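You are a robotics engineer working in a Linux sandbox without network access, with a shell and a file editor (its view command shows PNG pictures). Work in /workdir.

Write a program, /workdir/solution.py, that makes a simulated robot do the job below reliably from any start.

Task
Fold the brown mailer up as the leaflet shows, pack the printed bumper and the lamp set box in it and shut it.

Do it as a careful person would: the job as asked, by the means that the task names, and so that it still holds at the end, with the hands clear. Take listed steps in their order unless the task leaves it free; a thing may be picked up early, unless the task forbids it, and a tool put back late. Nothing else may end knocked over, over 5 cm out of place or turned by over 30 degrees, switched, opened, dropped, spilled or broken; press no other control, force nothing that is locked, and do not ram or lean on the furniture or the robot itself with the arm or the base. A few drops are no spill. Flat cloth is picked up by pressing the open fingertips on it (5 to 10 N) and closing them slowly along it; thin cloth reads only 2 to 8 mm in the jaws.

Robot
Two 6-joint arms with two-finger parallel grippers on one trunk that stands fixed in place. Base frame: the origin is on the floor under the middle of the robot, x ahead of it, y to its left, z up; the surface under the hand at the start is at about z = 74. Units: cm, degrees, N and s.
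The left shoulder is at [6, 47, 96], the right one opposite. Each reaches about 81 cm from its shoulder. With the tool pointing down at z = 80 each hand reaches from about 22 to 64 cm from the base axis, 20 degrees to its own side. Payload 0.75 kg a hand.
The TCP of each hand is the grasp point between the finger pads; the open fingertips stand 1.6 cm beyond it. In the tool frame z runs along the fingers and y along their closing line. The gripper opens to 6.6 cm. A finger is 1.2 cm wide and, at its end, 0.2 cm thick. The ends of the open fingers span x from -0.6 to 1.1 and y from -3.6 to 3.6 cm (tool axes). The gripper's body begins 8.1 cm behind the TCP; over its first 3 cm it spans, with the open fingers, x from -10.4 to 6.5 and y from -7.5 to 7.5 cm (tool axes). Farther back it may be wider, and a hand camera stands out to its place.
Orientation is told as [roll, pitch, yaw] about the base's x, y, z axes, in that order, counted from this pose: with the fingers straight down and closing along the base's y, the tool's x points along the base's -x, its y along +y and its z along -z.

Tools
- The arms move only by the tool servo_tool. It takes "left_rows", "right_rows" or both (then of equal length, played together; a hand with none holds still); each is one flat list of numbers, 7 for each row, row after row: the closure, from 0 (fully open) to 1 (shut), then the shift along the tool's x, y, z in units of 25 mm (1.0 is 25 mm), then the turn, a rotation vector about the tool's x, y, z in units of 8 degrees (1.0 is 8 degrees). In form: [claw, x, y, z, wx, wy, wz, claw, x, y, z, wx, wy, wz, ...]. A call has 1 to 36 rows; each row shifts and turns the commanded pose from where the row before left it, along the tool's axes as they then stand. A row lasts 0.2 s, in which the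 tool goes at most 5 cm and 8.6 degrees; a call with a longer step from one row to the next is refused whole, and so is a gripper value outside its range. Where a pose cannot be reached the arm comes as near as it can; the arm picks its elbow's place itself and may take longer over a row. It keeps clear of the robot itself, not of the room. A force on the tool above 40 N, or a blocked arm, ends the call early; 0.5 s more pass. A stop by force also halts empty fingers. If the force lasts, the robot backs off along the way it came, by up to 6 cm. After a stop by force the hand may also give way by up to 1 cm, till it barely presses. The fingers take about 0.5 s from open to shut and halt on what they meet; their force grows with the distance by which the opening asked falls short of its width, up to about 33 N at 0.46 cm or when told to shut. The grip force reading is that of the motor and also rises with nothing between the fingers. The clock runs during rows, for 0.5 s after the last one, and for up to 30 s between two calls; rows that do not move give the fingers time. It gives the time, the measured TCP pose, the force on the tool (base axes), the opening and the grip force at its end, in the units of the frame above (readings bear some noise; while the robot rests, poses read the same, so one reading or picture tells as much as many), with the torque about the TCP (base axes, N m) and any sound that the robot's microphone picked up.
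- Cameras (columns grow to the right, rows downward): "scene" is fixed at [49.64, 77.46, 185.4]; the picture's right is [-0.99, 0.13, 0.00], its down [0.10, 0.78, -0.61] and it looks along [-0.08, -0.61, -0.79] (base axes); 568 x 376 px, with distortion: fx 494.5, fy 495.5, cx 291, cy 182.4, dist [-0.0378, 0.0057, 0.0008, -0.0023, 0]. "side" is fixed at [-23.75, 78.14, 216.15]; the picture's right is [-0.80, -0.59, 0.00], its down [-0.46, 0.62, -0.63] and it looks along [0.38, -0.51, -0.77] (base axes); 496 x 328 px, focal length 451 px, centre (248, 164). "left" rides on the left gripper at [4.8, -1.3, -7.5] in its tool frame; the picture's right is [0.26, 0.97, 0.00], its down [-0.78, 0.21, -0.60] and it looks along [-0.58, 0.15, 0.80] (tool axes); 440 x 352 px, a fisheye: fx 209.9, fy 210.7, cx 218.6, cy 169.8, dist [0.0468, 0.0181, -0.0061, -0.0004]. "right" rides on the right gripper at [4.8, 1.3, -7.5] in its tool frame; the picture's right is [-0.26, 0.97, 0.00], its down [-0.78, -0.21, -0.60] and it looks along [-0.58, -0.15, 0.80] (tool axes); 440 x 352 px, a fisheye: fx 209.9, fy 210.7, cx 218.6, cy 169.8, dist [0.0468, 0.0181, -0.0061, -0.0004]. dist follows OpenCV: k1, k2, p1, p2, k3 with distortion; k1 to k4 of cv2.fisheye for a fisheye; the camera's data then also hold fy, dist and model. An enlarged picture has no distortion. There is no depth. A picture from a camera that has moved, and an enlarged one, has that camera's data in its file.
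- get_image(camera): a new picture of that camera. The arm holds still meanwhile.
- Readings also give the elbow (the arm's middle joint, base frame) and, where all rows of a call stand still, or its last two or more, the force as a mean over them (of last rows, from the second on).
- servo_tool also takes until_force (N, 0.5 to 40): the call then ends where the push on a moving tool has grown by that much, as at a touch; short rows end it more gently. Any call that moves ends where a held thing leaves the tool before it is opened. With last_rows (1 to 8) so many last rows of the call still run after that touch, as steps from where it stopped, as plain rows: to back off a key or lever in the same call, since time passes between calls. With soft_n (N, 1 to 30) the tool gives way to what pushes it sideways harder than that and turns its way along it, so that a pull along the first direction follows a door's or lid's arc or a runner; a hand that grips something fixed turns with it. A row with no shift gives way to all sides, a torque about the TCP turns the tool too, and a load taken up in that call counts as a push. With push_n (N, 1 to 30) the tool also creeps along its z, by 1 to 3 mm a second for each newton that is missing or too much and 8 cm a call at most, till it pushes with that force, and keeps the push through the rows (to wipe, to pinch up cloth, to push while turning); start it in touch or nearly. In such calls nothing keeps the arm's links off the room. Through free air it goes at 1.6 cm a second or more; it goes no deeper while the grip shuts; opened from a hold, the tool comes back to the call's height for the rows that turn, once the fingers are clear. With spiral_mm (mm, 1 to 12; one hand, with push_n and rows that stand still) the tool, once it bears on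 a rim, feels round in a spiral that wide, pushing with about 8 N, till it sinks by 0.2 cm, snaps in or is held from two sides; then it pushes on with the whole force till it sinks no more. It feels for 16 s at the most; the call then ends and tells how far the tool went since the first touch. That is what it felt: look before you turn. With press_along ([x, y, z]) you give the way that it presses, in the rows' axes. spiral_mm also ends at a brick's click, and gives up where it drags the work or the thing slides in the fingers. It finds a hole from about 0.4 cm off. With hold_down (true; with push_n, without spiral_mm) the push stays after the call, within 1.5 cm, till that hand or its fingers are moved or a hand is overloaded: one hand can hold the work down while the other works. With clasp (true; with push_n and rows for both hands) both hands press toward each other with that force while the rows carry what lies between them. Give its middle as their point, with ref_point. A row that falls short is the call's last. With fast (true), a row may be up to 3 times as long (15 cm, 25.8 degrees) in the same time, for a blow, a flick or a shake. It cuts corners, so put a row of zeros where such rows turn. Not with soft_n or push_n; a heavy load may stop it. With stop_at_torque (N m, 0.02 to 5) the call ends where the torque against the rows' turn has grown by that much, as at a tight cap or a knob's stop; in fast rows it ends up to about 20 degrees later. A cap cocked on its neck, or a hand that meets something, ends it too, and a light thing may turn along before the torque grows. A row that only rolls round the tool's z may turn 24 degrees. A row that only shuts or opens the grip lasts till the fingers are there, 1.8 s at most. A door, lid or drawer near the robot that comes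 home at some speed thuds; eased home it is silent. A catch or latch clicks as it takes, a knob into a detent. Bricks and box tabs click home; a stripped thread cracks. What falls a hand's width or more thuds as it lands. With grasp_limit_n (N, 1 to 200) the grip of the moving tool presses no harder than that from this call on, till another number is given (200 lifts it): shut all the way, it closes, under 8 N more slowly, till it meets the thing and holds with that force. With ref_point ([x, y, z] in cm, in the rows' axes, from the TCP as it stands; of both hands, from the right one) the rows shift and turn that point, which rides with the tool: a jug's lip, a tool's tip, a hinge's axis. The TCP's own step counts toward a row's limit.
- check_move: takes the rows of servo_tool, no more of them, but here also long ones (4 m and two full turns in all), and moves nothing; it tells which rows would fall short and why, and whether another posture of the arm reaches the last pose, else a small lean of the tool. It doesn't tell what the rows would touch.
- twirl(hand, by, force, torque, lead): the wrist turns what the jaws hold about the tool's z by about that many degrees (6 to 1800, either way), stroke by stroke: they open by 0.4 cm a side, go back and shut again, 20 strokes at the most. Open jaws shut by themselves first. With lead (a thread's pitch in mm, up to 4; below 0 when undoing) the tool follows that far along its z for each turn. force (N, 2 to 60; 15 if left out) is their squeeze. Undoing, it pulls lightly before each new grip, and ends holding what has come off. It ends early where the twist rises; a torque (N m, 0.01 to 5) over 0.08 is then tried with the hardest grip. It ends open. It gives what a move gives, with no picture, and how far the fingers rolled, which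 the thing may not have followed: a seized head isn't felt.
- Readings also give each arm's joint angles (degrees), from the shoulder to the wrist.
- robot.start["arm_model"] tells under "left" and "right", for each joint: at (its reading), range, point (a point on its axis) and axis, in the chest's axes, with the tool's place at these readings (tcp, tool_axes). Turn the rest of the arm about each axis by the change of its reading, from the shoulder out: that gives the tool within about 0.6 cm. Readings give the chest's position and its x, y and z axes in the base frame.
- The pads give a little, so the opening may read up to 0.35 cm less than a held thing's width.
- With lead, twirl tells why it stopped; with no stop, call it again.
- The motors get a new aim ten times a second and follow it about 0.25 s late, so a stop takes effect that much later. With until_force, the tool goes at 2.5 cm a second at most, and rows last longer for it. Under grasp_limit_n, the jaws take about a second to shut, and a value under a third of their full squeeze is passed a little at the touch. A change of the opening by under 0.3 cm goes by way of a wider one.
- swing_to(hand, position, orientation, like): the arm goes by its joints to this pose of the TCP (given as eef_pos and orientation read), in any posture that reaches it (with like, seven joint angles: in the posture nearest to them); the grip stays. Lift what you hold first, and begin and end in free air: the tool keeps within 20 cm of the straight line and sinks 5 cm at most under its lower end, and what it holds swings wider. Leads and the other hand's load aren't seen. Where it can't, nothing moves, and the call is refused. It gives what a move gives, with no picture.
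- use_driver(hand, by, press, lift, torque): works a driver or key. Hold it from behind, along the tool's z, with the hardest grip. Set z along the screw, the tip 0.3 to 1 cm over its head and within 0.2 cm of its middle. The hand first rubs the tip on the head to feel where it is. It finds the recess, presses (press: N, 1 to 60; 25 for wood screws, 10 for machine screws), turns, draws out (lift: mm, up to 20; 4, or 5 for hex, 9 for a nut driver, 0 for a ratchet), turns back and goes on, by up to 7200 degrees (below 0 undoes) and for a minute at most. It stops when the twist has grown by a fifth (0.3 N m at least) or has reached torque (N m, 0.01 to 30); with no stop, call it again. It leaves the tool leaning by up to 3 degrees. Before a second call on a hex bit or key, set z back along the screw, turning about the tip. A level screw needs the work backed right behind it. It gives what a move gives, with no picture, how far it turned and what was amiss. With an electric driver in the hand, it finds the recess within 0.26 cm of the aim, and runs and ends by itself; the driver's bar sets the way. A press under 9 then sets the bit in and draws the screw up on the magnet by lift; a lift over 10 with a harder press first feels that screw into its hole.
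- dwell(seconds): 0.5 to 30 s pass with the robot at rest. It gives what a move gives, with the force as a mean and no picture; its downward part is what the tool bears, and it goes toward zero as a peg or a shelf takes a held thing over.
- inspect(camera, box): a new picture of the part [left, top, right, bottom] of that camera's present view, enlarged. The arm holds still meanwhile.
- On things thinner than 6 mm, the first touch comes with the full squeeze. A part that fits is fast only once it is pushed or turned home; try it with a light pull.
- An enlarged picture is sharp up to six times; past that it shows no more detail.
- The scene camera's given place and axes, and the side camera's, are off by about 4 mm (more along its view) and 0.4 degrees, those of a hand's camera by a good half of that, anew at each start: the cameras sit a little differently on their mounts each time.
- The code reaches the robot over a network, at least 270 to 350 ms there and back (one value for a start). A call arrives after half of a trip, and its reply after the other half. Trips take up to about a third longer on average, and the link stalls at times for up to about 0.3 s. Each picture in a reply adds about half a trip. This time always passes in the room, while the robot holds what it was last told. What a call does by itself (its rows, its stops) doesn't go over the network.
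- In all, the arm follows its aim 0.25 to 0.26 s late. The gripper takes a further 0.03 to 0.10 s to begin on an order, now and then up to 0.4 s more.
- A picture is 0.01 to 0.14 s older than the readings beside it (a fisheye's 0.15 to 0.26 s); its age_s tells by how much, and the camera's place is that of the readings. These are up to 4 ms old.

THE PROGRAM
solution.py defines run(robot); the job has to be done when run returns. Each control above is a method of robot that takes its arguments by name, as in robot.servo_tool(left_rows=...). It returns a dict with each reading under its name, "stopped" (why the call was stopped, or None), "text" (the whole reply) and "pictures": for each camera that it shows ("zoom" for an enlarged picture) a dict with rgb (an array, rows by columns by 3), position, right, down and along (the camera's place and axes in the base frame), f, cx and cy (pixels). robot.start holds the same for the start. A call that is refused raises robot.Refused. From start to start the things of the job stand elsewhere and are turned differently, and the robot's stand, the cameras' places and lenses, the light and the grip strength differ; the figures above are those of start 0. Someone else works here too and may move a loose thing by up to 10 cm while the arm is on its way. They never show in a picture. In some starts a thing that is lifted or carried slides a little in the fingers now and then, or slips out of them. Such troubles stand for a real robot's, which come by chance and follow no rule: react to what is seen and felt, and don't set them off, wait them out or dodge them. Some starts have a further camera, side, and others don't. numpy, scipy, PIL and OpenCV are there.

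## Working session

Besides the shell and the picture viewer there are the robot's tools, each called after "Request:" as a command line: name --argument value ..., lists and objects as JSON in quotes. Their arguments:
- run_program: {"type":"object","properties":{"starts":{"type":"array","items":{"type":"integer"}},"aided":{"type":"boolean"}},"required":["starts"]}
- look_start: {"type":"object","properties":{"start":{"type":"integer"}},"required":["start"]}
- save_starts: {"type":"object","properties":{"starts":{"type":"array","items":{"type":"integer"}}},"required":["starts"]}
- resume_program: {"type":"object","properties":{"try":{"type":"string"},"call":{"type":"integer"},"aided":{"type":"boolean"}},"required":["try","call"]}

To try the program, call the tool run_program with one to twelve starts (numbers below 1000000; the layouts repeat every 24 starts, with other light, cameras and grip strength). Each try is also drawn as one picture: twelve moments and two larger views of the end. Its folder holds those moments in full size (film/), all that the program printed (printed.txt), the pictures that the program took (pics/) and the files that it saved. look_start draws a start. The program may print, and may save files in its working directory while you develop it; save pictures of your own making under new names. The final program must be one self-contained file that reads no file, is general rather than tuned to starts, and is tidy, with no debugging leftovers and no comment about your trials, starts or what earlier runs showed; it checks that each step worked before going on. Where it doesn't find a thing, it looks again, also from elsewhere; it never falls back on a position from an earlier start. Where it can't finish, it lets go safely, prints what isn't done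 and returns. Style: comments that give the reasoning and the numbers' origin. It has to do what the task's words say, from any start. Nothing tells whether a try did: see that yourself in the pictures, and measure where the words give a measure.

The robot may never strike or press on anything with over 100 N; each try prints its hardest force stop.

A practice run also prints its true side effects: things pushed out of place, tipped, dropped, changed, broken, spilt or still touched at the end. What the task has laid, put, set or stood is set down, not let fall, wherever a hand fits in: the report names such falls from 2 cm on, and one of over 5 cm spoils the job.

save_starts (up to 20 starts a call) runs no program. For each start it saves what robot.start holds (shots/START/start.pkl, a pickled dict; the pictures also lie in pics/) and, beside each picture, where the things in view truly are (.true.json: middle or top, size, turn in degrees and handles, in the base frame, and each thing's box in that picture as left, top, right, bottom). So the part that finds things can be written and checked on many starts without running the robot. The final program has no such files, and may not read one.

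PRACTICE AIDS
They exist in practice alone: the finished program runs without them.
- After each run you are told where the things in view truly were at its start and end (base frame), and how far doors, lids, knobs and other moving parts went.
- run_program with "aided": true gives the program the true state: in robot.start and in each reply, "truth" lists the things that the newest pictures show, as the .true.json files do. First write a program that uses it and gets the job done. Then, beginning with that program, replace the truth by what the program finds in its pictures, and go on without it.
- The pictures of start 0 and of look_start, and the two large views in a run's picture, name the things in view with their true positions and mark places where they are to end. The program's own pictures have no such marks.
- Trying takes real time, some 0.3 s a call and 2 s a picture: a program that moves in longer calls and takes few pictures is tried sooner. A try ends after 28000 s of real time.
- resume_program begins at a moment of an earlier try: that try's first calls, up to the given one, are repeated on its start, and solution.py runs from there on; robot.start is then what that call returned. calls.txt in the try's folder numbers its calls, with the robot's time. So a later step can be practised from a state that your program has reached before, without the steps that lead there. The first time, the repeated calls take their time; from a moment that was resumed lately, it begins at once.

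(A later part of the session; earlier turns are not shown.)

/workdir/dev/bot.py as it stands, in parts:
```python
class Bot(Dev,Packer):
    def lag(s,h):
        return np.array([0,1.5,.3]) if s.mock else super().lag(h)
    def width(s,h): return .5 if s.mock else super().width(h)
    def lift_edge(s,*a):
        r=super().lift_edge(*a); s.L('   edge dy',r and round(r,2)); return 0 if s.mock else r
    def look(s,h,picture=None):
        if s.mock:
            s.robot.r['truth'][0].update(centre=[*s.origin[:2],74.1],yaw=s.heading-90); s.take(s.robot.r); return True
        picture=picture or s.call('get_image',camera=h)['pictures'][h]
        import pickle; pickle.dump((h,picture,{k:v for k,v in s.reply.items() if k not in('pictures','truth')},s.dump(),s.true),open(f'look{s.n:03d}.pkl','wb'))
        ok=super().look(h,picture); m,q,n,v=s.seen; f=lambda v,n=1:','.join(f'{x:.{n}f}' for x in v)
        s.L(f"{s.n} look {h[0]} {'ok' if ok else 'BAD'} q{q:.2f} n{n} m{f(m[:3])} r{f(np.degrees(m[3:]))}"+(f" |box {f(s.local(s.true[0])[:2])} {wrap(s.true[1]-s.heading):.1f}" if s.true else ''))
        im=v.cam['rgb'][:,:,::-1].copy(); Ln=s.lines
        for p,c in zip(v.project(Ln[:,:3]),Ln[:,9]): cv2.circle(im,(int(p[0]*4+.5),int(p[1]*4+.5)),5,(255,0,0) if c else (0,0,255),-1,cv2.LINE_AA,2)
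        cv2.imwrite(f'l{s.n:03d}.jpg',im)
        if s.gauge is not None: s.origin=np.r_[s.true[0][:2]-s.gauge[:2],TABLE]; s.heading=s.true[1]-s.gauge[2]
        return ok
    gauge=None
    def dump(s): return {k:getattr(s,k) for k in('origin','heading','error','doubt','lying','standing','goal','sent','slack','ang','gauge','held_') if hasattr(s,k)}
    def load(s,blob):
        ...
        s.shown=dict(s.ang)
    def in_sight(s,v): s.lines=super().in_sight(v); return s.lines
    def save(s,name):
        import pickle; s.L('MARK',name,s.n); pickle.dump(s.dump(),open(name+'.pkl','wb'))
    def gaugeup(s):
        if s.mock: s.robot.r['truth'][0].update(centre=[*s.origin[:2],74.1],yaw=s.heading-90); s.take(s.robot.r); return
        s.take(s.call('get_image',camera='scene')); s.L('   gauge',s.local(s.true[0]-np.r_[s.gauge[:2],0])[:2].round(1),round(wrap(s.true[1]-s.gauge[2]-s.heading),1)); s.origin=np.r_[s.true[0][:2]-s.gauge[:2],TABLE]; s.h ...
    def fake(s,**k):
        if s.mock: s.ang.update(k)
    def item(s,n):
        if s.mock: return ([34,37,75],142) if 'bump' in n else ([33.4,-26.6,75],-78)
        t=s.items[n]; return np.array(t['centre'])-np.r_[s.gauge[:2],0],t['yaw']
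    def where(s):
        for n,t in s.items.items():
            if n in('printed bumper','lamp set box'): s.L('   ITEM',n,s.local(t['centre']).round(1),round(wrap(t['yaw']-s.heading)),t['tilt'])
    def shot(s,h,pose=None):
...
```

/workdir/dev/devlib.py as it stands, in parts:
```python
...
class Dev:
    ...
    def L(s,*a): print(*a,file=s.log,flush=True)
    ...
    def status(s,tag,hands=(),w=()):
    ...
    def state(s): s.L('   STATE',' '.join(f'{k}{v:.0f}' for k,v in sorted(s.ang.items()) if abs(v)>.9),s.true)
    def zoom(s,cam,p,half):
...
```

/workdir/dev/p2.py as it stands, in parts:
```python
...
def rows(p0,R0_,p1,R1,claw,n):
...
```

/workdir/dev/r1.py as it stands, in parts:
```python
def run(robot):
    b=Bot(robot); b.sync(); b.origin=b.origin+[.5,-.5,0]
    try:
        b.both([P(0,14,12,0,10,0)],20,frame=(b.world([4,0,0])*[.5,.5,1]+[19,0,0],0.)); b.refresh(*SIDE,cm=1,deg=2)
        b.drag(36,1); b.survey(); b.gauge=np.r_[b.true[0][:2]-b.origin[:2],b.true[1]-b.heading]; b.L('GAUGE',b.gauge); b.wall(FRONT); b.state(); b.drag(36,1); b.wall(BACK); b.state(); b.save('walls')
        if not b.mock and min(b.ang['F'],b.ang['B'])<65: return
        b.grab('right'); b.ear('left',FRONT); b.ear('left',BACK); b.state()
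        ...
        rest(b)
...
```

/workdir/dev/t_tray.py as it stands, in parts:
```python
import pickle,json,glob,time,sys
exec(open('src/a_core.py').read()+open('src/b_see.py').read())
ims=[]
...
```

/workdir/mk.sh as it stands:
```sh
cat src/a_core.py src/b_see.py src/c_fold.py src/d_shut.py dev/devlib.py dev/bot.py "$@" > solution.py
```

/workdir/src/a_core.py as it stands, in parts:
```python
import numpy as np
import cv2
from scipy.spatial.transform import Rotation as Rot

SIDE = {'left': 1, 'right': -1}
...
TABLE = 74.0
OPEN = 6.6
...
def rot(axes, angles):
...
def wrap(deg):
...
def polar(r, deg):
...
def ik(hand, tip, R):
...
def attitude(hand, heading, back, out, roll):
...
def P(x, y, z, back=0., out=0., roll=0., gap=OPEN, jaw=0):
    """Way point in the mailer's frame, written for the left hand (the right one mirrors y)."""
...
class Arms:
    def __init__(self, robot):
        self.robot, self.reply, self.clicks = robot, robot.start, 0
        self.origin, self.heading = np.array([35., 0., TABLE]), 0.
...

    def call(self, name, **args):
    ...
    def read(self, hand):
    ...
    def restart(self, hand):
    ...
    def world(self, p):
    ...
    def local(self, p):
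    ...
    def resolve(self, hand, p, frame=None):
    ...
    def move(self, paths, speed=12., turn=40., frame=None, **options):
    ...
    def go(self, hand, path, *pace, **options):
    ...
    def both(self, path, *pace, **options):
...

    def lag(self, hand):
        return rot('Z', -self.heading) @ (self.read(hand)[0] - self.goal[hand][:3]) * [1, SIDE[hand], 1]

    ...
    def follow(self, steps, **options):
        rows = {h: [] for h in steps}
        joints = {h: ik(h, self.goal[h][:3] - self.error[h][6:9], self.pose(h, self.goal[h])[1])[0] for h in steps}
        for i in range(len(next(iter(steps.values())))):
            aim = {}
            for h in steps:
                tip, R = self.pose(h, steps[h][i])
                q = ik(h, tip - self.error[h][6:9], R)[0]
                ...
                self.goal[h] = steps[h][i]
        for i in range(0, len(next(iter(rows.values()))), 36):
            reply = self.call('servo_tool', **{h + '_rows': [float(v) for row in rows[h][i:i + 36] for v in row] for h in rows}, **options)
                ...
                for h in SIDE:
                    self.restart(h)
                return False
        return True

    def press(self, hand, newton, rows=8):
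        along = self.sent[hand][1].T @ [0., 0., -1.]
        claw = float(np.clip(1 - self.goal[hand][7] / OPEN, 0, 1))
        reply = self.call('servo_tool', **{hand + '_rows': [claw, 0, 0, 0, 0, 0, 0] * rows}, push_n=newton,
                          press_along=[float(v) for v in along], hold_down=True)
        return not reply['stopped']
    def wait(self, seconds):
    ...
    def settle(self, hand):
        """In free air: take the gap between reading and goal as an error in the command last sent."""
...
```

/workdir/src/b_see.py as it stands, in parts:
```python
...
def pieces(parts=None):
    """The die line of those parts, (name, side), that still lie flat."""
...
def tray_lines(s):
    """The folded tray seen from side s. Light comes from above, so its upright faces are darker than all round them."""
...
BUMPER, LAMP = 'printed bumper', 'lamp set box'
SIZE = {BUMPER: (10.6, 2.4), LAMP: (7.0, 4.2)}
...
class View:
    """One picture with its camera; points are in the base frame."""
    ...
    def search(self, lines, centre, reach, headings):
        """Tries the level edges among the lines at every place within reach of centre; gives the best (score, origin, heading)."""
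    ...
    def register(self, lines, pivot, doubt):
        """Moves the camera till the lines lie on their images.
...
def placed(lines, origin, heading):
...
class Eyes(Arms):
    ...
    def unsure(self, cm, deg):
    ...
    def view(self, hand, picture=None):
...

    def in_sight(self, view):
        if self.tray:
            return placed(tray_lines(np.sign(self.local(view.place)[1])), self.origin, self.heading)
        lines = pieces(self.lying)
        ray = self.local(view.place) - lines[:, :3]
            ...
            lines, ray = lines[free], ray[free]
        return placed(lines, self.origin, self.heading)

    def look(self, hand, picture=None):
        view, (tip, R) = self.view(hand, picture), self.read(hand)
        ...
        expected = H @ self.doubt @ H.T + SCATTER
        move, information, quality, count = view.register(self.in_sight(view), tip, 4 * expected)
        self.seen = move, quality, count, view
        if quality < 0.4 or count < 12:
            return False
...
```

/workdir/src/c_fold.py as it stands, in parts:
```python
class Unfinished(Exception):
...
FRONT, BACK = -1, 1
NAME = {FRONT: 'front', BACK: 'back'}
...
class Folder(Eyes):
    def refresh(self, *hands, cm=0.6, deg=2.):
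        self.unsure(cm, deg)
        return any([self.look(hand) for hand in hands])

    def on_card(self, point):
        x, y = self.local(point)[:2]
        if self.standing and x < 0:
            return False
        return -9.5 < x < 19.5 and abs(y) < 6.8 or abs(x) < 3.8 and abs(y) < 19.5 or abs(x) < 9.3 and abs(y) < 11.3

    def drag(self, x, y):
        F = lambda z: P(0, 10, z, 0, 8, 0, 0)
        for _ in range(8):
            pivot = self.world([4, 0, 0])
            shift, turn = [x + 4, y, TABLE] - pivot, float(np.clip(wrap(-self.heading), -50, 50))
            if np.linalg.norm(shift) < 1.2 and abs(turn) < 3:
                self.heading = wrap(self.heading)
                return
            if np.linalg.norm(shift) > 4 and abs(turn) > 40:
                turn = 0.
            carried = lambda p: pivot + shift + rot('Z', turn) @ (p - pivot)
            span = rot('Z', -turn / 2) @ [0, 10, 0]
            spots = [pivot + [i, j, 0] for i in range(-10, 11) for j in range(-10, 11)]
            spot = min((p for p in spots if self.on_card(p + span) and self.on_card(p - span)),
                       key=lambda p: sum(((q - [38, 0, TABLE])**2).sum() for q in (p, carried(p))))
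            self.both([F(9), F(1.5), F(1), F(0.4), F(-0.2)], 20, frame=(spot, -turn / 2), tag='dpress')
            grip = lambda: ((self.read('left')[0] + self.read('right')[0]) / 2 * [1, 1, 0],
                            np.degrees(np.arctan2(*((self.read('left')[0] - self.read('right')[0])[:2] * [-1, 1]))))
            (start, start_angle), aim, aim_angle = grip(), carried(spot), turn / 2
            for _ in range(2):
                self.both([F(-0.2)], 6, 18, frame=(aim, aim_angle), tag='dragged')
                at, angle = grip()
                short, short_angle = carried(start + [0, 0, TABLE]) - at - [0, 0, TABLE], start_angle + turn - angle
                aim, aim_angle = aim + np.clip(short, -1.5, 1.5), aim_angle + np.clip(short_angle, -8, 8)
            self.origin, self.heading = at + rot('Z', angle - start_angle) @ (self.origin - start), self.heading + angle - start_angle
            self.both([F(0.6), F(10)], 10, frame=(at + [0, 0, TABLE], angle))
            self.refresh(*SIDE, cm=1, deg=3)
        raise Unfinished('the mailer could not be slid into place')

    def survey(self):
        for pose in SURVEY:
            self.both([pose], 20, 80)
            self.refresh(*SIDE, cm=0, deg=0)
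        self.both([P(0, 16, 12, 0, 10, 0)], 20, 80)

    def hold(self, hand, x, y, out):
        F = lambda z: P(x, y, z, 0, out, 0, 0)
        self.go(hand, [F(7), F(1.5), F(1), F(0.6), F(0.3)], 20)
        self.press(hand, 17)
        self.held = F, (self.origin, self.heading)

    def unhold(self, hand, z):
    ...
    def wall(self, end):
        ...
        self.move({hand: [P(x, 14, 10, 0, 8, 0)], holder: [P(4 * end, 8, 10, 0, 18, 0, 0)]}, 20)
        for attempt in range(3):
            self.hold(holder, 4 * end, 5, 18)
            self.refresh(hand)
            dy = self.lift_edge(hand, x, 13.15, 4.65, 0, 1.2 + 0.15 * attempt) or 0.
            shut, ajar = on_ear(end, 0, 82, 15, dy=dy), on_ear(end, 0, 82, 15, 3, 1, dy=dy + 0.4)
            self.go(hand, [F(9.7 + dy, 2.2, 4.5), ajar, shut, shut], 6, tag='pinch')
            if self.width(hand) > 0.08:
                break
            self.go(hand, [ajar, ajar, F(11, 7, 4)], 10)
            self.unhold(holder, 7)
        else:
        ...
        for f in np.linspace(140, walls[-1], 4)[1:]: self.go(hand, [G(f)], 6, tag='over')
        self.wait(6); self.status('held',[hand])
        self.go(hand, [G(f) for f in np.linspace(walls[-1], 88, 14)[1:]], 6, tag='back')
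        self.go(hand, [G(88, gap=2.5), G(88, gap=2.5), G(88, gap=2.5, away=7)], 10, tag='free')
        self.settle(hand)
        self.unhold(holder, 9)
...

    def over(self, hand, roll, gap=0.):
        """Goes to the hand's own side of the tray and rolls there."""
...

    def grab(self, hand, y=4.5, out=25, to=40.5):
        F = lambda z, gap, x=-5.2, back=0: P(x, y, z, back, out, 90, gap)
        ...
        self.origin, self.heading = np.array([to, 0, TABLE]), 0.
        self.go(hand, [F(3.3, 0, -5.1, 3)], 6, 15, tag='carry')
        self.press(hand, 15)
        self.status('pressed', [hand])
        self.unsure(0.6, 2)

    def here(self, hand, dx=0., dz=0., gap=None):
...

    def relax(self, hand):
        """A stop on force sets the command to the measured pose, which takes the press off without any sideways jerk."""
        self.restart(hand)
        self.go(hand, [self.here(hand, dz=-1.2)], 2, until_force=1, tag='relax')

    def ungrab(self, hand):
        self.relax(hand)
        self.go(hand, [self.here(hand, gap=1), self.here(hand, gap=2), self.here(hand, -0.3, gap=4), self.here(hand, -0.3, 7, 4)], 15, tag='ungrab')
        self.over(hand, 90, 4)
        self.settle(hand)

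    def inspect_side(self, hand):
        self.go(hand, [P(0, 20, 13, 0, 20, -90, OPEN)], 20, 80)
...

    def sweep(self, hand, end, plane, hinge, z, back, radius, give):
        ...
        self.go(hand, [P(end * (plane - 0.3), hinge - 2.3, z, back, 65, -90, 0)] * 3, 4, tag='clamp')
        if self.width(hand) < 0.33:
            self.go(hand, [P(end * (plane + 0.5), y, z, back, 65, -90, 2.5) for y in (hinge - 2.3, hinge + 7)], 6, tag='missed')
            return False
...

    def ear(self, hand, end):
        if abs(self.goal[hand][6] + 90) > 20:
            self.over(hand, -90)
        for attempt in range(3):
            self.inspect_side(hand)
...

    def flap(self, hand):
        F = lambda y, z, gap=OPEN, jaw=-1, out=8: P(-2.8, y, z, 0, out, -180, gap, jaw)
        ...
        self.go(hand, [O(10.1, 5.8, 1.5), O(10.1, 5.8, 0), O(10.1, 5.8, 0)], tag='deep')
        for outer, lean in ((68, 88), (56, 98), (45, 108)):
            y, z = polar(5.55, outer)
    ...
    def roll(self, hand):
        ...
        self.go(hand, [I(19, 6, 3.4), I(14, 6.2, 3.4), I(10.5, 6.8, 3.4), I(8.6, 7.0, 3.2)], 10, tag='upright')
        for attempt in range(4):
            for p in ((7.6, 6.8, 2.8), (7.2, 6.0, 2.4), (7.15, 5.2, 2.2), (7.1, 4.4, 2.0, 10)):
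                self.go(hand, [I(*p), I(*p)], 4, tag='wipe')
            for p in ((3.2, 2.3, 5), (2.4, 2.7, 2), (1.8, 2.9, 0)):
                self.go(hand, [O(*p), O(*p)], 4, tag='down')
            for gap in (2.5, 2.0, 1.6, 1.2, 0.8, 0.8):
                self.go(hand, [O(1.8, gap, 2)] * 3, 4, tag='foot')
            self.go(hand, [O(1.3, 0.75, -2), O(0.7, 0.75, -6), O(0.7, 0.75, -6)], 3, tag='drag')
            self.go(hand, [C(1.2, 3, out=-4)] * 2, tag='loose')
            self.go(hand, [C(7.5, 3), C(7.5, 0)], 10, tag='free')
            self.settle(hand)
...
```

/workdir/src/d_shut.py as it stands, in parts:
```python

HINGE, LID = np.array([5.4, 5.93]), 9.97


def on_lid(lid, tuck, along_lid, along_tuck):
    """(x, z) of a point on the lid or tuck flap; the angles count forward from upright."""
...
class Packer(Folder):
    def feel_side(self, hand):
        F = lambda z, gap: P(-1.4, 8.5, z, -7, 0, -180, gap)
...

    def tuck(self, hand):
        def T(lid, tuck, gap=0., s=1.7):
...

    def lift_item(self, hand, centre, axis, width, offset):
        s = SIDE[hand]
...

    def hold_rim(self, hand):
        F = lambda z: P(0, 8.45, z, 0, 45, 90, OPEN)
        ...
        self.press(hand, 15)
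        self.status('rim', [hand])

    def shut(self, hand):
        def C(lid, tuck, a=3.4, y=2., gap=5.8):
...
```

```bash
cd /workdir && python3 - <<'E'
s=open('src/a_core.py').read()
s=s.replace("self.robot, self.reply, self.clicks = robot, robot.start, 0","self.robot, self.reply, self.clicks, self.carrying = robot, robot.start, 0, False")
s=s.replace("        rows = {h: [] for h in steps}\n","        rows, step_of_row = {h: [] for h in steps}, []\n")
s=s.replace("""            for h in steps:
                (p0, R0), (p1, R1) = self.sent[h], aim[h]""","""            step_of_row += [i] * n
            for h in steps:
                (p0, R0), (p1, R1) = self.sent[h], aim[h]""")
s=s.replace("""        for i in range(0, len(next(iter(rows.values()))), 36):""","""        for i in range(0, len(step_of_row), 36):""")
s=s.replace("""                    self.restart(h)
                return False
        return True
""","""                    self.restart(h)
                # Card that slides out from between the fingers ends a call too; that is no trouble unless a thing is being carried.
                slid = re.search(r'row (\\d+).*left the tool', reply['stopped'] or '')
                if not slid or self.carrying:
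                    return False
                done = step_of_row[min(i + int(slid[1]), len(step_of_row)) - 1]
                return self.follow({h: path[done:] for h, path in steps.items()}, **options)
        return True
""")
s=s.replace("import numpy as np\nimport cv2\n","import re\n\nimport cv2\nimport numpy as np\n")
open('src/a_core.py','w').write(s)

s=open('src/b_see.py').read()
s=s.replace('''    def in_sight(self, view):
        if self.tray:
            return placed(tray_lines(np.sign(self.local(view.place)[1])), self.origin, self.heading)
''','''    def fixed_views(self):
        cameras = [name for name in ('scene', 'side') if name in self.robot.start['pictures']]
        return [View(self.call('get_image', camera=name)['pictures'][name]) for name in cameras]

    def in_sight(self, view):
        if self.tray:
            return tray_lines(np.sign(self.local(view.place)[1]))
''').replace("        return placed(lines, self.origin, self.heading)\n\n    def look","        return lines\n\n    def look")
s=s.replace("view.register(self.in_sight(view), tip, 4 * expected)","view.register(placed(self.in_sight(view), self.origin, self.heading), tip, 4 * expected)")
s=s.replace("if quality < 0.4 or count < 12:","if quality < (0.8 if self.tray else 0.45) or count < 12:")
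s+='''
    def refresh(self, *hands, cm=0.6, deg=2.):
        """Brings the mailer's pose up to date; where it is not as expected, it is searched for in the same pictures."""
        pictures = {hand: self.call('get_image', camera=hand)['pictures'][hand] for hand in hands}
        self.unsure(cm, deg)
        if any([self.look(hand, pictures[hand]) for hand in hands]):
            return True
        before, headings = (self.origin, self.heading, self.doubt.copy()), self.heading + np.arange(-60, 61, 3.)
        views = [self.view(hand, pictures[hand]) for hand in hands]
        guesses = [view.search(self.in_sight(view), self.origin, 14, headings) for view in views]
        for score, self.origin, self.heading in sorted(guesses, key=lambda guess: -guess[0]):
            self.unsure(1.5, 4)
            if score > (0.75 if self.tray else 0.3) and any([self.look(hand, pictures[hand]) for hand in hands]):
                return True
        self.origin, self.heading, self.doubt = before
        return False
'''
open('src/b_see.py','w').write(s)

s=open('src/c_fold.py').read()
s=s.replace('''    def refresh(self, *hands, cm=0.6, deg=2.):
        self.unsure(cm, deg)
        return any([self.look(hand) for hand in hands])

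''','''    def hover(self, x=0., y=0.):
        """Both hands over the middle of the mailer, as far as both reach."""
        middle = np.clip(self.world([4, 0, 0]) + [x, y, 0], [32, -8, TABLE], [43, 8, TABLE])
        self.both([P(0, 14, 14, 0, 10, 0)], 20, 80, frame=(middle, 0.))

    def find_blank(self):
        lines, headings = pieces(), np.arange(-180, 180, 3.)
        for x, y in ((0, 0), (-5, 5), (5, -5)):
            views = self.fixed_views() + [self.view(hand) for hand in SIDE]
            _, self.origin, self.heading = max((view.search(lines, [40, 0], 24, headings) for view in views), key=lambda guess: guess[0])
            self.hover(x, y)
            # From close by, the lid tells the mailer's two ends apart.
            guesses = [self.view(hand).search(lines, self.world([4, 0, 0]), 12, headings) for hand in SIDE]
            _, self.origin, self.heading = max(guesses, key=lambda guess: guess[0])
            if self.refresh(*SIDE, cm=2, deg=4):
                return
        raise Unfinished('the mailer was not found')

''')
a=s.index("        F = lambda z: P(0, 10, z, 0, 8, 0, 0)"); b=s.index("    def survey")
s=s[:a]+'''        F = lambda z: P(0, 10, z, 0, 8, 0, 0)
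        for attempt in range(10):
            self.heading = wrap(self.heading)
            pivot = self.world([4, 0, 0])
            shift, turn = [x + 4, y, TABLE] - pivot, float(np.clip(-self.heading, -50, 50))
            if np.linalg.norm(shift) < 1.2 + 0.1 * attempt and abs(turn) < 3 + 0.3 * attempt:
                return
            if np.linalg.norm(shift) > 4 and abs(turn) > 40:
                turn = 0.
            carried = lambda p: pivot + shift + rot('Z', turn) @ (p - pivot)
            span = rot('Z', -turn / 2) @ [0, 10, 0]
            spots = [pivot + [i, j, 0] for i in range(-10, 11) for j in range(-10, 11)]
            spot = min((p for p in spots if self.on_card(p + span) and self.on_card(p - span)),
                       key=lambda p: sum(((q - [38, 0, TABLE])**2).sum() for q in (p, carried(p))))
            lead, depth = [F(9), F(1.5), F(1), F(0.4)], {hand: 0. for hand in SIDE}
            for _ in range(6):
                self.move({hand: lead + [F(depth[hand])] for hand in SIDE}, 20, frame=(spot, -turn / 2), tag='dpress')
                lead, lack = [], {hand: max(0, 0.5 - self.lag(hand)[2]) for hand in SIDE}
                if max(lack.values()) < 0.12:
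                    break
                depth = {hand: depth[hand] - lack[hand] for hand in SIDE}
            grip = lambda: ((self.read('left')[0] + self.read('right')[0]) / 2 * [1, 1, 0],
                            np.degrees(np.arctan2(*((self.read('left')[0] - self.read('right')[0])[:2] * [-1, 1]))))
            (start, start_angle), aim, aim_angle = grip(), carried(spot), turn / 2
            for _ in range(2):
                moved = self.move({hand: [F(depth[hand])] for hand in SIDE}, 6, 18, frame=(aim, aim_angle), tag='dragged')
                at, angle = grip()
                if not moved:
                    break
                short, short_angle = carried(start + [0, 0, TABLE]) - at - [0, 0, TABLE], start_angle + turn - angle
                aim, aim_angle = aim + np.clip(short, -1.5, 1.5), aim_angle + np.clip(short_angle, -8, 8)
            self.origin, self.heading = at + rot('Z', angle - start_angle) @ (self.origin - start), self.heading + angle - start_angle
            self.both([F(0.6), F(10)], 10, frame=(at + [0, 0, TABLE], angle))
            if not self.refresh(*SIDE, cm=1, deg=2):
                self.hover()
                if not self.refresh(*SIDE, cm=1, deg=2):
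                    raise Unfinished('the mailer was lost from sight')
        raise Unfinished('the mailer could not be slid into place')

'''+s[b:]
s=s.replace("def grab(self, hand, y=4.5, out=25, to=40.5):","def grab(self, hand, y=4.5, out=25, to=40.5, tilt=0):")
s=s.replace("""        self.go(hand, [F(3.3, 0, -5.1, 3)], 6, 15, tag='carry')
        self.press(hand, 15)
        self.status('pressed', [hand])
        self.unsure(0.6, 2)""","""        self.go(hand, [F(3.3, 0, -5.2, tilt)], 6, 15, tag='carry')
        self.press(hand, 15)
        self.origin = self.origin + (self.read(hand)[0] - self.goal[hand][:3]) * [1, 1, 0]
        self.status('pressed', [hand])
        self.unsure(0.4, 1)""")
s=s.replace("        if self.width(hand) < 0.33:\n","        if not 0.3 < self.width(hand) < 1:\n")
s=s.replace('''    def flap(self, hand):''','''    def nudge(self, hand):
        """Jolts let the back wall sag outward. Pushed past upright by the wing and let go slowly, it stands at about 87 degrees."""
        F = lambda x, y=10.3: P(x, y, 12, 0, 65, -90, OPEN, 1)
        self.go(hand, [F(8.5, 17), F(8.5)], 15, 80)
        self.go(hand, [F(4.4), F(4.4)], 3, tag='nudge')
        self.go(hand, [F(6.8)], 1.2, tag='nudged')
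        self.go(hand, [F(8), F(8, 17)], 12)

    def flap(self, hand):''')
s=s.replace("""        if abs(self.goal[hand][6] + 90) > 20:
            self.over(hand, -90)
        for attempt""","""        if abs(self.goal[hand][6] + 90) > 20:
            self.over(hand, -90)
        for attempt""")
s=s.replace("""        self.wait(6); self.status('held',[hand])
""","""        self.wait(6)
        if self.width(hand) < 0.08:
            raise Unfinished(f'the {NAME[end]} wall slipped from the fingers')
""")
s=s.replace("""        for outer, lean in ((68, 88), (56, 98), (45, 108)):""","""        if self.width(hand) < 0.08:
            raise Unfinished(f'the {hand} side wall is not rolled down')
        for outer, lean in ((68, 88), (56, 98), (45, 108)):""")
s=s.replace("""        for attempt in range(4):
            for p in ((7.6, 6.8, 2.8), (7.2, 6.0, 2.4), (7.15, 5.2, 2.2), (7.1, 4.4, 2.0, 10)):
                self.go(hand, [I(*p), I(*p)], 4, tag='wipe')
            for p in ((3.2, 2.3, 5), (2.4, 2.7, 2), (1.8, 2.9, 0)):
                self.go(hand, [O(*p), O(*p)], 4, tag='down')
            for gap in (2.5, 2.0, 1.6, 1.2, 0.8, 0.8):
                self.go(hand, [O(1.8, gap, 2)] * 3, 4, tag='foot')
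            self.go(hand, [O(1.3, 0.75, -2), O(0.7, 0.75, -6), O(0.7, 0.75, -6)], 3, tag='drag')
            self.go(hand, [C(1.2, 3, out=-4)] * 2, tag='loose')
""","""        for attempt in range(3):
            wipe = [I(*p) for p in ((7.6, 6.8, 2.8), (7.2, 6.0, 2.4), (7.15, 5.2, 2.2), (7.1, 4.4, 2.0, 10))]
            wipe += [O(*p) for p in ((3.2, 2.3, 5), (2.4, 2.7, 2), (1.8, 2.9, 0))]
            if all(self.go(hand, [p, p], 4, tag='wipe') and self.lag(hand)[2] < 1.2 for p in wipe):
                for gap in (2.5, 2.0, 1.6, 1.2, 0.8):
                    self.go(hand, [O(1.8, gap, 2)] * 3, 4, tag='foot')
                self.go(hand, [O(1.3, 0.75, -2), O(0.7, 0.75, -6), O(0.7, 0.75, -6)], 3, tag='drag')
                self.go(hand, [C(1.2, 3, out=-4)] * 2, tag='loose')
""")
open('src/c_fold.py','w').write(s)

s=open('src/d_shut.py').read()
a=s.index("    def feel_side"); b=s.index("    def tuck")
s=s[:a]+'''    def inspect_tray(self, *hands, cm=0.5, deg=1.):
        for pose in (P(0, 20, 13, 0, 20, -90), P(-1, 15, 10, 0, 10, -90), P(-2, 24, 16, 0, 20, -90)):
            self.move({hand: [pose] for hand in hands}, 20, 80)
            for hand in hands:
                self.settle(hand)
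            if self.refresh(*hands, cm=cm, deg=deg):
                return
        raise Unfinished('the folded tray is not to be seen as it should stand')

    def wing(self, hand):
        self.over(hand, -90, OPEN)
        for attempt in range(3):
            self.inspect_tray(hand)
            if self.sweep(hand, BACK, 5.6, 7.7, 10.4, 2, 3.8, 0.6 + 0.5 * attempt):
                return
        raise Unfinished(f'the {hand} wing is not folded in')

'''+s[b:]
a=s.index("    def lift_item"); b=s.index("    def hold_rim")
s=s[:a]+'''    def find_item(self, item):
        """(centre, direction) of a thing on the table, seen from above its own side of the table or by a fixed camera."""
        hand = HAND_FOR[item]
        for x, y in ((42, 30), (32, 24), (48, 22), (40, 42), (38, 14)):
            self.go(hand, [P(x, y, 22, 0, 0, -90)], 20, 80, frame=(np.array([0, 0, TABLE]), 0.))
            for views in (lambda: [self.view(hand)], self.fixed_views):
                score, centre, axis = max((view.spot(item, [42, 0], 55) for view in views()), key=lambda match: match[0])
                if score > 0.62:
                    return centre, axis
        raise Unfinished(f'the {item} was not found')

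    def grip_for(self, item, centre, axis):
        """The frame and lean of the most comfortable grip across the thing."""
        hand = HAND_FOR[item]

        def cost(option):
            frame, lean = option
            tip, R = self.pose(hand, self.resolve(hand, P(0, OFFSET[item], 0.5, *lean, -90), frame))
            wrist_roll = ik(hand, tip, attitude(hand, 0, 0, 0, -90))[0][5] + SIDE[hand] * frame[1]
            body = tip + [[x, y, -7 - abs(y) / 4] for x, y in ((6.6, 2.5), (6.6, -2.5), (0, 8), (0, -8))] @ R.T
            amiss = max(0, ik(hand, tip, R)[1] - 59) + max(0, 18.5 - body[:, 0].min()) + max(0, abs(wrist_roll) - 165)
            return abs(wrist_roll) + 200 * any(lean) + 1000 * amiss
        frames = [(np.r_[centre[:2], TABLE], wrap(axis - 90) + turn) for turn in (-180, 0, 180)]
        return min(((frame, lean) for frame in frames for lean in ((0, 0), (20, 0), (-20, 0), (0, 20), (0, -20))), key=cost)

    def lift_item(self, item, centre, axis):
        """Takes the thing up; gives the grip's lean and the height at which the fingers met the table, or None."""
        hand, width = HAND_FOR[item], SIZE[item][1]
        for _ in range(5):
            frame, lean = self.grip_for(item, centre, axis)
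            F = lambda z, gap=OPEN: P(0, OFFSET[item], z, *lean, -90, gap)
            self.go(hand, [F(11)], 20, 80, frame=frame)
            self.settle(hand)
            before = centre, axis
            score, centre, axis = self.view(hand).spot(item, centre, 14)
            if score < 0.5:
                return None
            if np.linalg.norm(centre - before[0]) < 0.6 and abs(wrap(2 * (axis - before[1]))) < 12:
                break
        frame, gap = (np.r_[centre[:2], TABLE], frame[1] + wrap(2 * (axis - before[1])) / 2), min(OPEN, width + 3)
        lead = [F(3, gap), F(1, gap)]
        for aim in np.arange(0.1, -1.6, -0.4):
            if not self.go(hand, lead + [F(aim, gap)], 10, frame=frame, tag='touch') or self.lag(hand)[2] > 0.3:
                break
            lead = []
        floor = self.read(hand)[0][2] - TABLE
        if floor < 1.2:
            self.go(hand, [F(floor + 0.45, gap), F(floor + 0.45, width + 0.5), *[F(floor + 0.45, 0)] * 2], 10, frame=frame, tag='grip')
            self.carrying = abs(self.width(hand) - width + 0.15) < 0.4
        if self.carrying and self.go(hand, [F(4.5, 0)], 10, frame=frame, tag='up'):
            return lean, floor
        self.carrying = False
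        self.go(hand, [self.here(hand, gap=gap)] * 2 + [F(11, gap)], 10, frame=None)
        return None

    def carry(self, hand, path, *pace, **options):
        """Whether the thing is still in the fingers at the end of the path."""
        self.carrying = self.go(hand, path, *pace, **options) and self.width(hand) > 1.2
        return self.carrying

    def lay_lamp(self, hand, floor):
        F = lambda x, z, back, gap, jaw=0: P(x, 2.5, floor + z, back, 0, -90, gap, jaw)
        if not self.carry(hand, [P(-2, 20, 4.5, 0, 0, -90, 0), P(-2, 16, 8, 0, 0, -90, 0), F(-0.5, 8, -5, 0)], 15, 60):
            return
        self.settle(hand)
        if not self.carry(hand, [F(0.2, 3, -2, 0), F(0.2, 0.9, 0, 0), F(0.2, 0.9, 0, 0)], 6, tag='lower'):
            return
        self.carrying = False
        self.go(hand, [F(0.2, 0.9, 0, 4.8)] * 2, tag='open')
        self.go(hand, [F(-1.2, 1.1, -9, 4.7, -1), F(-0.1, 1.1, -18, 4.6, -1), F(-0.1, 1.1, -18, 4.6, -1)], 3, tag='push')
        self.go(hand, [F(-0.8, 2.6, -14, 4.6, -1), F(-3, 9, -10, 4.6, -1)], 12, tag='out')

    def lay_bumper(self, hand, floor):
        F = lambda x, z, back, gap: P(x, 3, floor + z, back, 0, -90, gap)
        if not self.carry(hand, [P(-2, 25, 4.5, 0, 0, -90, 0), P(-2, 21, 8, 0, 0, -90, 0), F(-1.5, 8, 0, 0)], 15, 60):
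            return
        self.settle(hand)
        if not self.carry(hand, [F(-1.5, 4, 2, 0), F(-1.95, 2.4, 6, 0), F(-1.95, 1, 7, 0), F(-1.95, 1, 7, 0)], 6, tag='lower'):
            return
        self.carrying = False
        self.go(hand, [F(-1.9, 1, 7, 3.0)] * 2, tag='open')
        self.go(hand, [F(-1.6, 3.5, 5, 3.0), F(-1.5, 9, 0, 3.0)], 12, tag='out')

    def park(self, item, lean, floor):
        hand = HAND_FOR[item]
        F = lambda z, gap: P(0, OFFSET[item], floor + z, *lean, -90, gap)
        frame = np.array([52, 23 * SIDE[hand], TABLE]), 0.
        if self.carry(hand, [F(4.5, 0)], 15, 60, frame=frame) and self.carry(hand, [F(0.5, 0)] * 2, 6, frame=frame, tag='park'):
            self.carrying = False
            self.go(hand, [F(0.5, SIZE[item][1] + 1.5)] * 2, frame=frame)

    def empty_hand(self, hand):
        """Opens the fingers where they are and lifts them straight up."""
        self.carrying = False
        x, y, z = self.here(hand)[:3]
        self.go(hand, [self.here(hand, dz=max(0, 11 - z))], 12)

    def in_the_way(self, item, centre, axis):
        ends = centre[:2] + np.outer([-1, 0, 1], polar(SIZE[item][0] / 2, axis))
        return any(abs(y - 1) - SIZE[item][1] / 2 < (24 if x < 49 else 14.5) for x, y in ends)

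    def clear_away(self, item):
        for _ in range(4):
            pose = self.find_item(item)
            if not self.in_the_way(item, *pose):
                return
            grip = self.lift_item(item, *pose)
            if grip:
                self.park(item, *grip)
            self.empty_hand(HAND_FOR[item])
        raise Unfinished(f'the {item} lies in the way')

    def packed(self, item):
        hand = HAND_FOR[item]
        for pose in (P(-3, 11, 14, 0, 5, -90), P(-3, 16, 14, 0, 15, -90), P(-2, 6, 14, -5, 0, -90)):
            self.go(hand, [pose], 20, 80)
            score, centre, axis = self.view(hand).spot(item, self.origin, 9)
            x, y, _ = self.local(centre)
            if score > 0.45 and abs(x) < 4.5 and abs(y) < 7:
                return True
        return False

    def pack(self, item):
        hand = HAND_FOR[item]
        for _ in range(5):
            self.inspect_tray(*SIDE)
            grip = self.lift_item(item, *self.find_item(item))
            if grip and any(grip[0]):
                self.park(item, *grip)
            elif grip:
                (self.lay_lamp if item == LAMP else self.lay_bumper)(hand, grip[1])
            self.empty_hand(hand)
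            if grip and self.packed(item):
                return
        raise Unfinished(f'the {item} is not packed')

'''+s[b:]
s=s.replace("HINGE, LID = np.array([5.4, 5.93]), 9.97\n","HINGE, LID = np.array([5.4, 5.93]), 9.97\nHAND_FOR = {BUMPER: 'left', LAMP: 'right'}\nOFFSET = {BUMPER: 2.8, LAMP: 0.}\n")
s=s.replace("""        self.go(hand, [self.here(hand, gap=gap)] * 2 + [F(11, gap)], 10, frame=None)
""","""        self.go(hand, [F(max(floor, 0) + 0.5, gap)] * 2 + [F(11, gap)], 10, frame=frame)
""")
open('src/d_shut.py','w').write(s)
E
grep -n "def here" -A4 src/c_fold.py
```

```text
198:    def here(self, hand, dx=0., dz=0., gap=None):
199-        g = self.goal[hand]
200-        x, y, z = self.local(g[:3])
201-        return P(x + dx, SIDE[hand] * y, z + dz, *g[4:7], g[7] if gap is None else gap)
202-
```

```bash
cd /workdir && python3 - <<'E'
s=open('src/c_fold.py').read()
a=s.index("    def here("); b=s.index("    def inspect_side")
s=s[:a]+'''    def relax(self, hand):
        """A stop on force sets the command to the measured pose, which takes the press off without any sideways jerk."""
        self.restart(hand)
        self.step(hand, [(0, -1.2, self.goal[hand][7])], 2, until_force=1, tag='relax')

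    def ungrab(self, hand):
        self.relax(hand)
        self.step(hand, [(0, 0, 1), (0, 0, 2), (-0.3, 0, 4), (-0.3, 7, 4)], 15, tag='ungrab')
        self.over(hand, 90, 4)
        self.settle(hand)

'''+s[b:]
open('src/c_fold.py','w').write(s)
s=open('src/a_core.py').read()
s=s.replace('''    def lag(self, hand):''','''    def step(self, hand, moves, *pace, **options):
        """Way points (x, z, gap) counted from the hand's present goal, in its present attitude."""
        g = self.goal[hand]
        return self.go(hand, [P(x, 0, z, *g[4:7], gap) for x, z, gap in moves], *pace, frame=(g[:3], g[3]), **options)

    def lag(self, hand):''')
open('src/a_core.py','w').write(s)
s=open('src/d_shut.py').read()
s=s.replace('''        """Opens the fingers where they are and lifts them straight up."""
        self.carrying = False
        x, y, z = self.here(hand)[:3]
        self.go(hand, [self.here(hand, dz=max(0, 11 - z))], 12)
''','''        """Lifts the fingers straight up, clear of the tray."""
        self.carrying = False
        self.step(hand, [(0, max(0, TABLE + 11 - self.goal[hand][2]), self.goal[hand][7])], 12)
''')
s=s.replace('''        for x, y in ((42, 30), (32, 24), (48, 22), (40, 42), (38, 14)):
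            self.go(hand, [P(x, y, 22, 0, 0, -90)], 20, 80, frame=(np.array([0, 0, TABLE]), 0.))
''','''        for place in (None, (42, 40), (32, 34), (50, 30), (36, 20)):
            if place:
                self.go(hand, [P(*place, 22, 0, 0, -90)], 20, 80, frame=(np.array([0, 0, TABLE]), 0.))
''')
s=s.replace("            self.inspect_tray(*SIDE)\n            grip = self.lift_item(item, *self.find_item(item))","            self.inspect_tray(*SIDE)\n            grip = self.lift_item(item, *self.find_item(item))")
s=s.replace("        self.status('rim', [hand])\n","        self.status('rim', [hand])\n")
open('src/d_shut.py','w').write(s)
open('src/e_job.py','w').write('''

class Job(Packer):
    def prepare(self):
        self.find_blank()
        x = float(np.clip(self.world([4, 0, 0])[0] - 5.5, 36, 40))
        for item in (BUMPER, LAMP):
            self.clear_away(item)
        self.hover()
        if not self.refresh(*SIDE):
            self.find_blank()
        self.drag(x, 1)
        self.survey()

    def raise_walls(self):
        self.wall(FRONT)
        self.drag(36, 1)
        self.wall(BACK)

    def fold_ears(self):
        self.grab('right')
        self.ear('left', FRONT)
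        self.ear('left', BACK)
        self.ungrab('right')
        self.inspect_side('left')
        self.grab('left')
        self.ear('right', FRONT)
        self.ear('right', BACK)

    def roll_sides(self):
        self.nudge('right')
        self.flap('right')
        self.ungrab('left')
        self.inspect_side('left')
        self.grab('right', 1, 42)
        self.flap('left')
        self.tray = True

    def fold_lid(self):
        self.wing('left')
        self.over('left', -90, OPEN)
        self.ungrab('right')
        self.inspect_tray(*SIDE)
        self.grab('left', 2, 8, 37, 3)
        self.wing('right')
        self.inspect_tray('right')
        self.tuck('right')
        self.over('right', -90, OPEN)
        self.ungrab('left')

    def pack_both(self):
        self.pack(LAMP)
        self.pack(BUMPER)

    def close(self):
        self.inspect_tray(*SIDE)
        self.hold_rim('right')
        self.shut('left')
        self.over('left', -90, OPEN)
        self.relax('right')
        self.step('right', [(0, 5, OPEN)])
        self.over('right', -90, OPEN)
''')
s=open('dev/bot.py').read()
s=s.replace("class Bot(Dev,Packer):","class Bot(Dev,Job):")
s=s.replace("        if s.gauge is not None: s.origin=np.r_[s.true[0][:2]-s.gauge[:2],TABLE]; s.heading=s.true[1]-s.gauge[2]\n","")
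s=s.replace("Ln=s.lines\n","Ln=s.lines\n").replace("def in_sight(s,v): s.lines=super().in_sight(v); return s.lines","def in_sight(s,v): r=super().in_sight(v); s.lines=placed(r,s.origin,s.heading); return r")
s=s.replace("'standing','goal'","'standing','tray','goal'")
s=s.replace("        import pickle; pickle.dump((h,picture,{k:v for k,v in s.reply.items() if k not in('pictures','truth')},s.dump(),s.true),open(f'look{s.n:03d}.pkl','wb'))\n        ok=super","        import pickle; pickle.dump((h,picture,{k:v for k,v in s.reply.items() if k not in('pictures','truth')},s.dump(),s.true),open(f'look{s.n:03d}{h[0]}.pkl','wb'))\n        ok=super").replace("cv2.imwrite(f'l{s.n:03d}.jpg',im)","cv2.imwrite(f'l{s.n:03d}{h[0]}.jpg',im)")
s=s.replace("    def width(s,h): return .5 if s.mock else super().width(h)","    def width(s,h): return s.mw if s.mock else super().width(h)\n    mw=.5")
s=s.replace("return np.array([0,1.5,.3]) if s.mock","return np.array([0,1.5,.45]) if s.mock")
a=s.index("    def gaugeup"); b=s.index("    def fake")
s=s[:a]+s[b:]
a=s.index("    def item("); b=s.index("    def where")
s=s[:a]+'''    def find_item(s,it):
        r=super().find_item(it); t=s.items.get(it)
        s.L(s.n,'found',it,np.round(r[0][:2],1),round(r[1]),t and (t['centre'],t['yaw'])); return r
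    def lift_item(s,it,*a):
        s.mw=SIZE[it][1]-.15; r=super().lift_item(it,*a); s.L(s.n,'lifted',it,r,s.width(HAND_FOR[it])); return r
    def empty_hand(s,h): s.mw=.5; super().empty_hand(h)
    def packed(s,it):
        r=super().packed(it); s.L(s.n,'packed',it,r); s.where(); return r
    def refresh(s,*h,**k):
        r=super().refresh(*h,**k)
        if not r: s.L(s.n,'REFRESH FAILED')
        return r
    def wall(s,e): super().wall(e); s.state()
    def ear(s,h,e): super().ear(h,e); s.fake(**{h[0].upper()+NAME[e][0]+'e':100})
    def flap(s,h): s.state(); super().flap(h); s.state(); s.fake(**{h[0].upper()+k:90 for k in'oti'})
    def wing(s,h): super().wing(h); s.fake(**{h[0].upper()+'w':100})
    def tuck(s,h): super().tuck(h); s.fake(lid=-35,tuck=58); s.state()
    def close(s): s.fake(lid=0,tuck=0,Lw=0,Rw=0,B=0); super().close()
'''+s[b:]
s+='''_spot=View.spot
def spot_(v,it,c,reach):
    if type(BOT.robot).__name__=='M':
        if reach<10: return .9,BOT.origin,90.
        if reach<20: return .9,np.array(c),BOT.la
        c,a=([34,37,75],142) if it==BUMPER else ([33.4,-26.6,75],-78); BOT.la=a; return .9,np.array(c,float),a
    r=_spot(v,it,c,reach); t=BOT.items.get(it)
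    BOT.L(BOT.n,'spot',it[:7],f'r{reach} {r[0]:.2f}',t and ((r[1]-t['centre'])[:2].round(1),round(wrap(2*(r[2]-t['yaw']))/2)))
    if reach<20: cv2.imwrite(f's{BOT.n:03d}.jpg',v.cam['rgb'][:,:,::-1])
    return r
View.spot=spot_
STAGES=['prepare','raise_walls','fold_ears','roll_sides','fold_lid','pack_both','close']
def stages(b,names):
    global BOT; BOT=b
    try:
        for n in names:
            if n=='raise_walls': b.fake(F=85,B=85) if 0 else 0
            getattr(b,n)(); b.state(); b.save(n); b.L('   clock',b.reply['clock'])
        b.wait(10); b.shot('left',P(0,20,13,0,20,-90)); b.shot('right',P(0,20,13,0,20,-90)); b.shot('left',P(-10,6,8,-30,10,0)); b.go('left',[P(-6,26,14,0,10,-90)],20); b.zoom('scene',(0,0,5),14); b.state(); b.where(); b.L('DONE')
    except Unfinished as e: b.L('UNFINISHED',e); b.state()
'''
open('dev/bot.py','w').write(s)
open('dev/r1.py','w').write('''def run(robot):
    stages(Bot(robot),STAGES)
''')
open('mk.sh','w').write('cat src/a_core.py src/b_see.py src/c_fold.py src/d_shut.py src/e_job.py dev/devlib.py dev/bot.py "$@" > solution.py\n')
E
sh mk.sh dev/r1.py && time python3 dev/mock.py 6 | head -60; grep -E "UNFIN|DONE" /tmp/mock/log.txt
```

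```text
UNFINISHED the lamp set box lies in the way
real	0m9.451s
user	0m6.665s
sys	0m0.314s
```

```bash
cd /workdir && python3 - <<'E'
s=open('src/d_shut.py').read()
s=s.replace('''        ends = centre[:2] + np.outer([-1, 0, 1], polar(SIZE[item][0] / 2, axis))
        return any(abs(y - 1) - SIZE[item][1] / 2 < (24 if x < 49 else 14.5) for x, y in ends)
''','''        outline = [centre + rot('Z', axis) @ [i * SIZE[item][0], j * SIZE[item][1], 0] for i in (-0.5, 0, 0.5) for j in (-0.5, 0.5)]
        return any(abs(y - 0.5) < (24 if x < 48 else 15) for x, y, _ in outline)
''')
open('src/d_shut.py','w').write(s)
s=open('dev/bot.py').read()
s=s.replace("c,a=([34,37,75],142) if it==BUMPER else ([33.4,-26.6,75],-78);","c,a=BOT.mi[it];")
s=s.replace("    mw=.5\n","    mw=.5; mi={BUMPER:([23,23,75],26),LAMP:([36.4,-25.1,75],-59)}\n    def park(s,it,*a): super().park(it,*a); s.mi[it]=([52,23*SIDE[HAND_FOR[it]],75],90)\n")
open('dev/bot.py','w').write(s)
E
sh mk.sh dev/r1.py && time python3 dev/mock.py 6 | cut -c1-150 | head -70; grep -E "UNFIN|DONE" /tmp/mock/log.txt
```

```text
13 touch   lbig~plat 0.6@5/6
14 grip   lbig~plat -0.0@0/6
212 wipe   HH 2.0 cam/rail@0/2
DONE
real	0m27.072s
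user	0m25.507s
sys	0m0.231s
```

```bash
cd /workdir && python3 - <<'E'
s=open('src/d_shut.py').read()
s=s.replace('''            body = tip + [[x, y, -7 - abs(y) / 4] for x, y in ((6.6, 2.5), (6.6, -2.5), (0, 8), (0, -8))] @ R.T
            amiss = max(0, ik(hand, tip, R)[1] - 59) + max(0, 18.5 - body[:, 0].min()) + max(0, abs(wrist_roll) - 165)
''','''            body = tip + np.r_[BODY, BODY * [1, -1, 1]] @ R.T
            amiss = max(0, ik(hand, tip, R)[1] - 59, abs(wrist_roll) - 165, np.minimum(18.5 - body[:, 0], 85.2 - body[:, 2]).max())
''').replace("OFFSET = {BUMPER: 2.8, LAMP: 0.}\n","OFFSET = {BUMPER: 2.8, LAMP: 0.}\nBODY = np.array([[6.6, 2.5, -8.7], [2.2, 7.5, -9], [-2.2, 7.5, -9], [-11, 2.5, -10.5]])\n")
open('src/d_shut.py','w').write(s)
E
sh mk.sh dev/r1.py && python3 dev/mock.py 6 | cut -c1-150 | head -70; grep -E "UNFIN|DONE|lifted" /tmp/mock/log.txt
```

```text
212 wipe   HH 2.0 cam/rail@0/2
15 lifted printed bumper ((0, 20), np.float64(-0.964229586768397)) 2.25
26 lifted lamp set box ((0, 0), np.float64(-1.3183803417529276)) 4.05
333 lifted lamp set box ((0, 0), np.float64(-0.3647012662648734)) 4.05
350 lifted printed bumper ((0, 0), np.float64(-0.3562710205899009)) 2.25
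DONE
```

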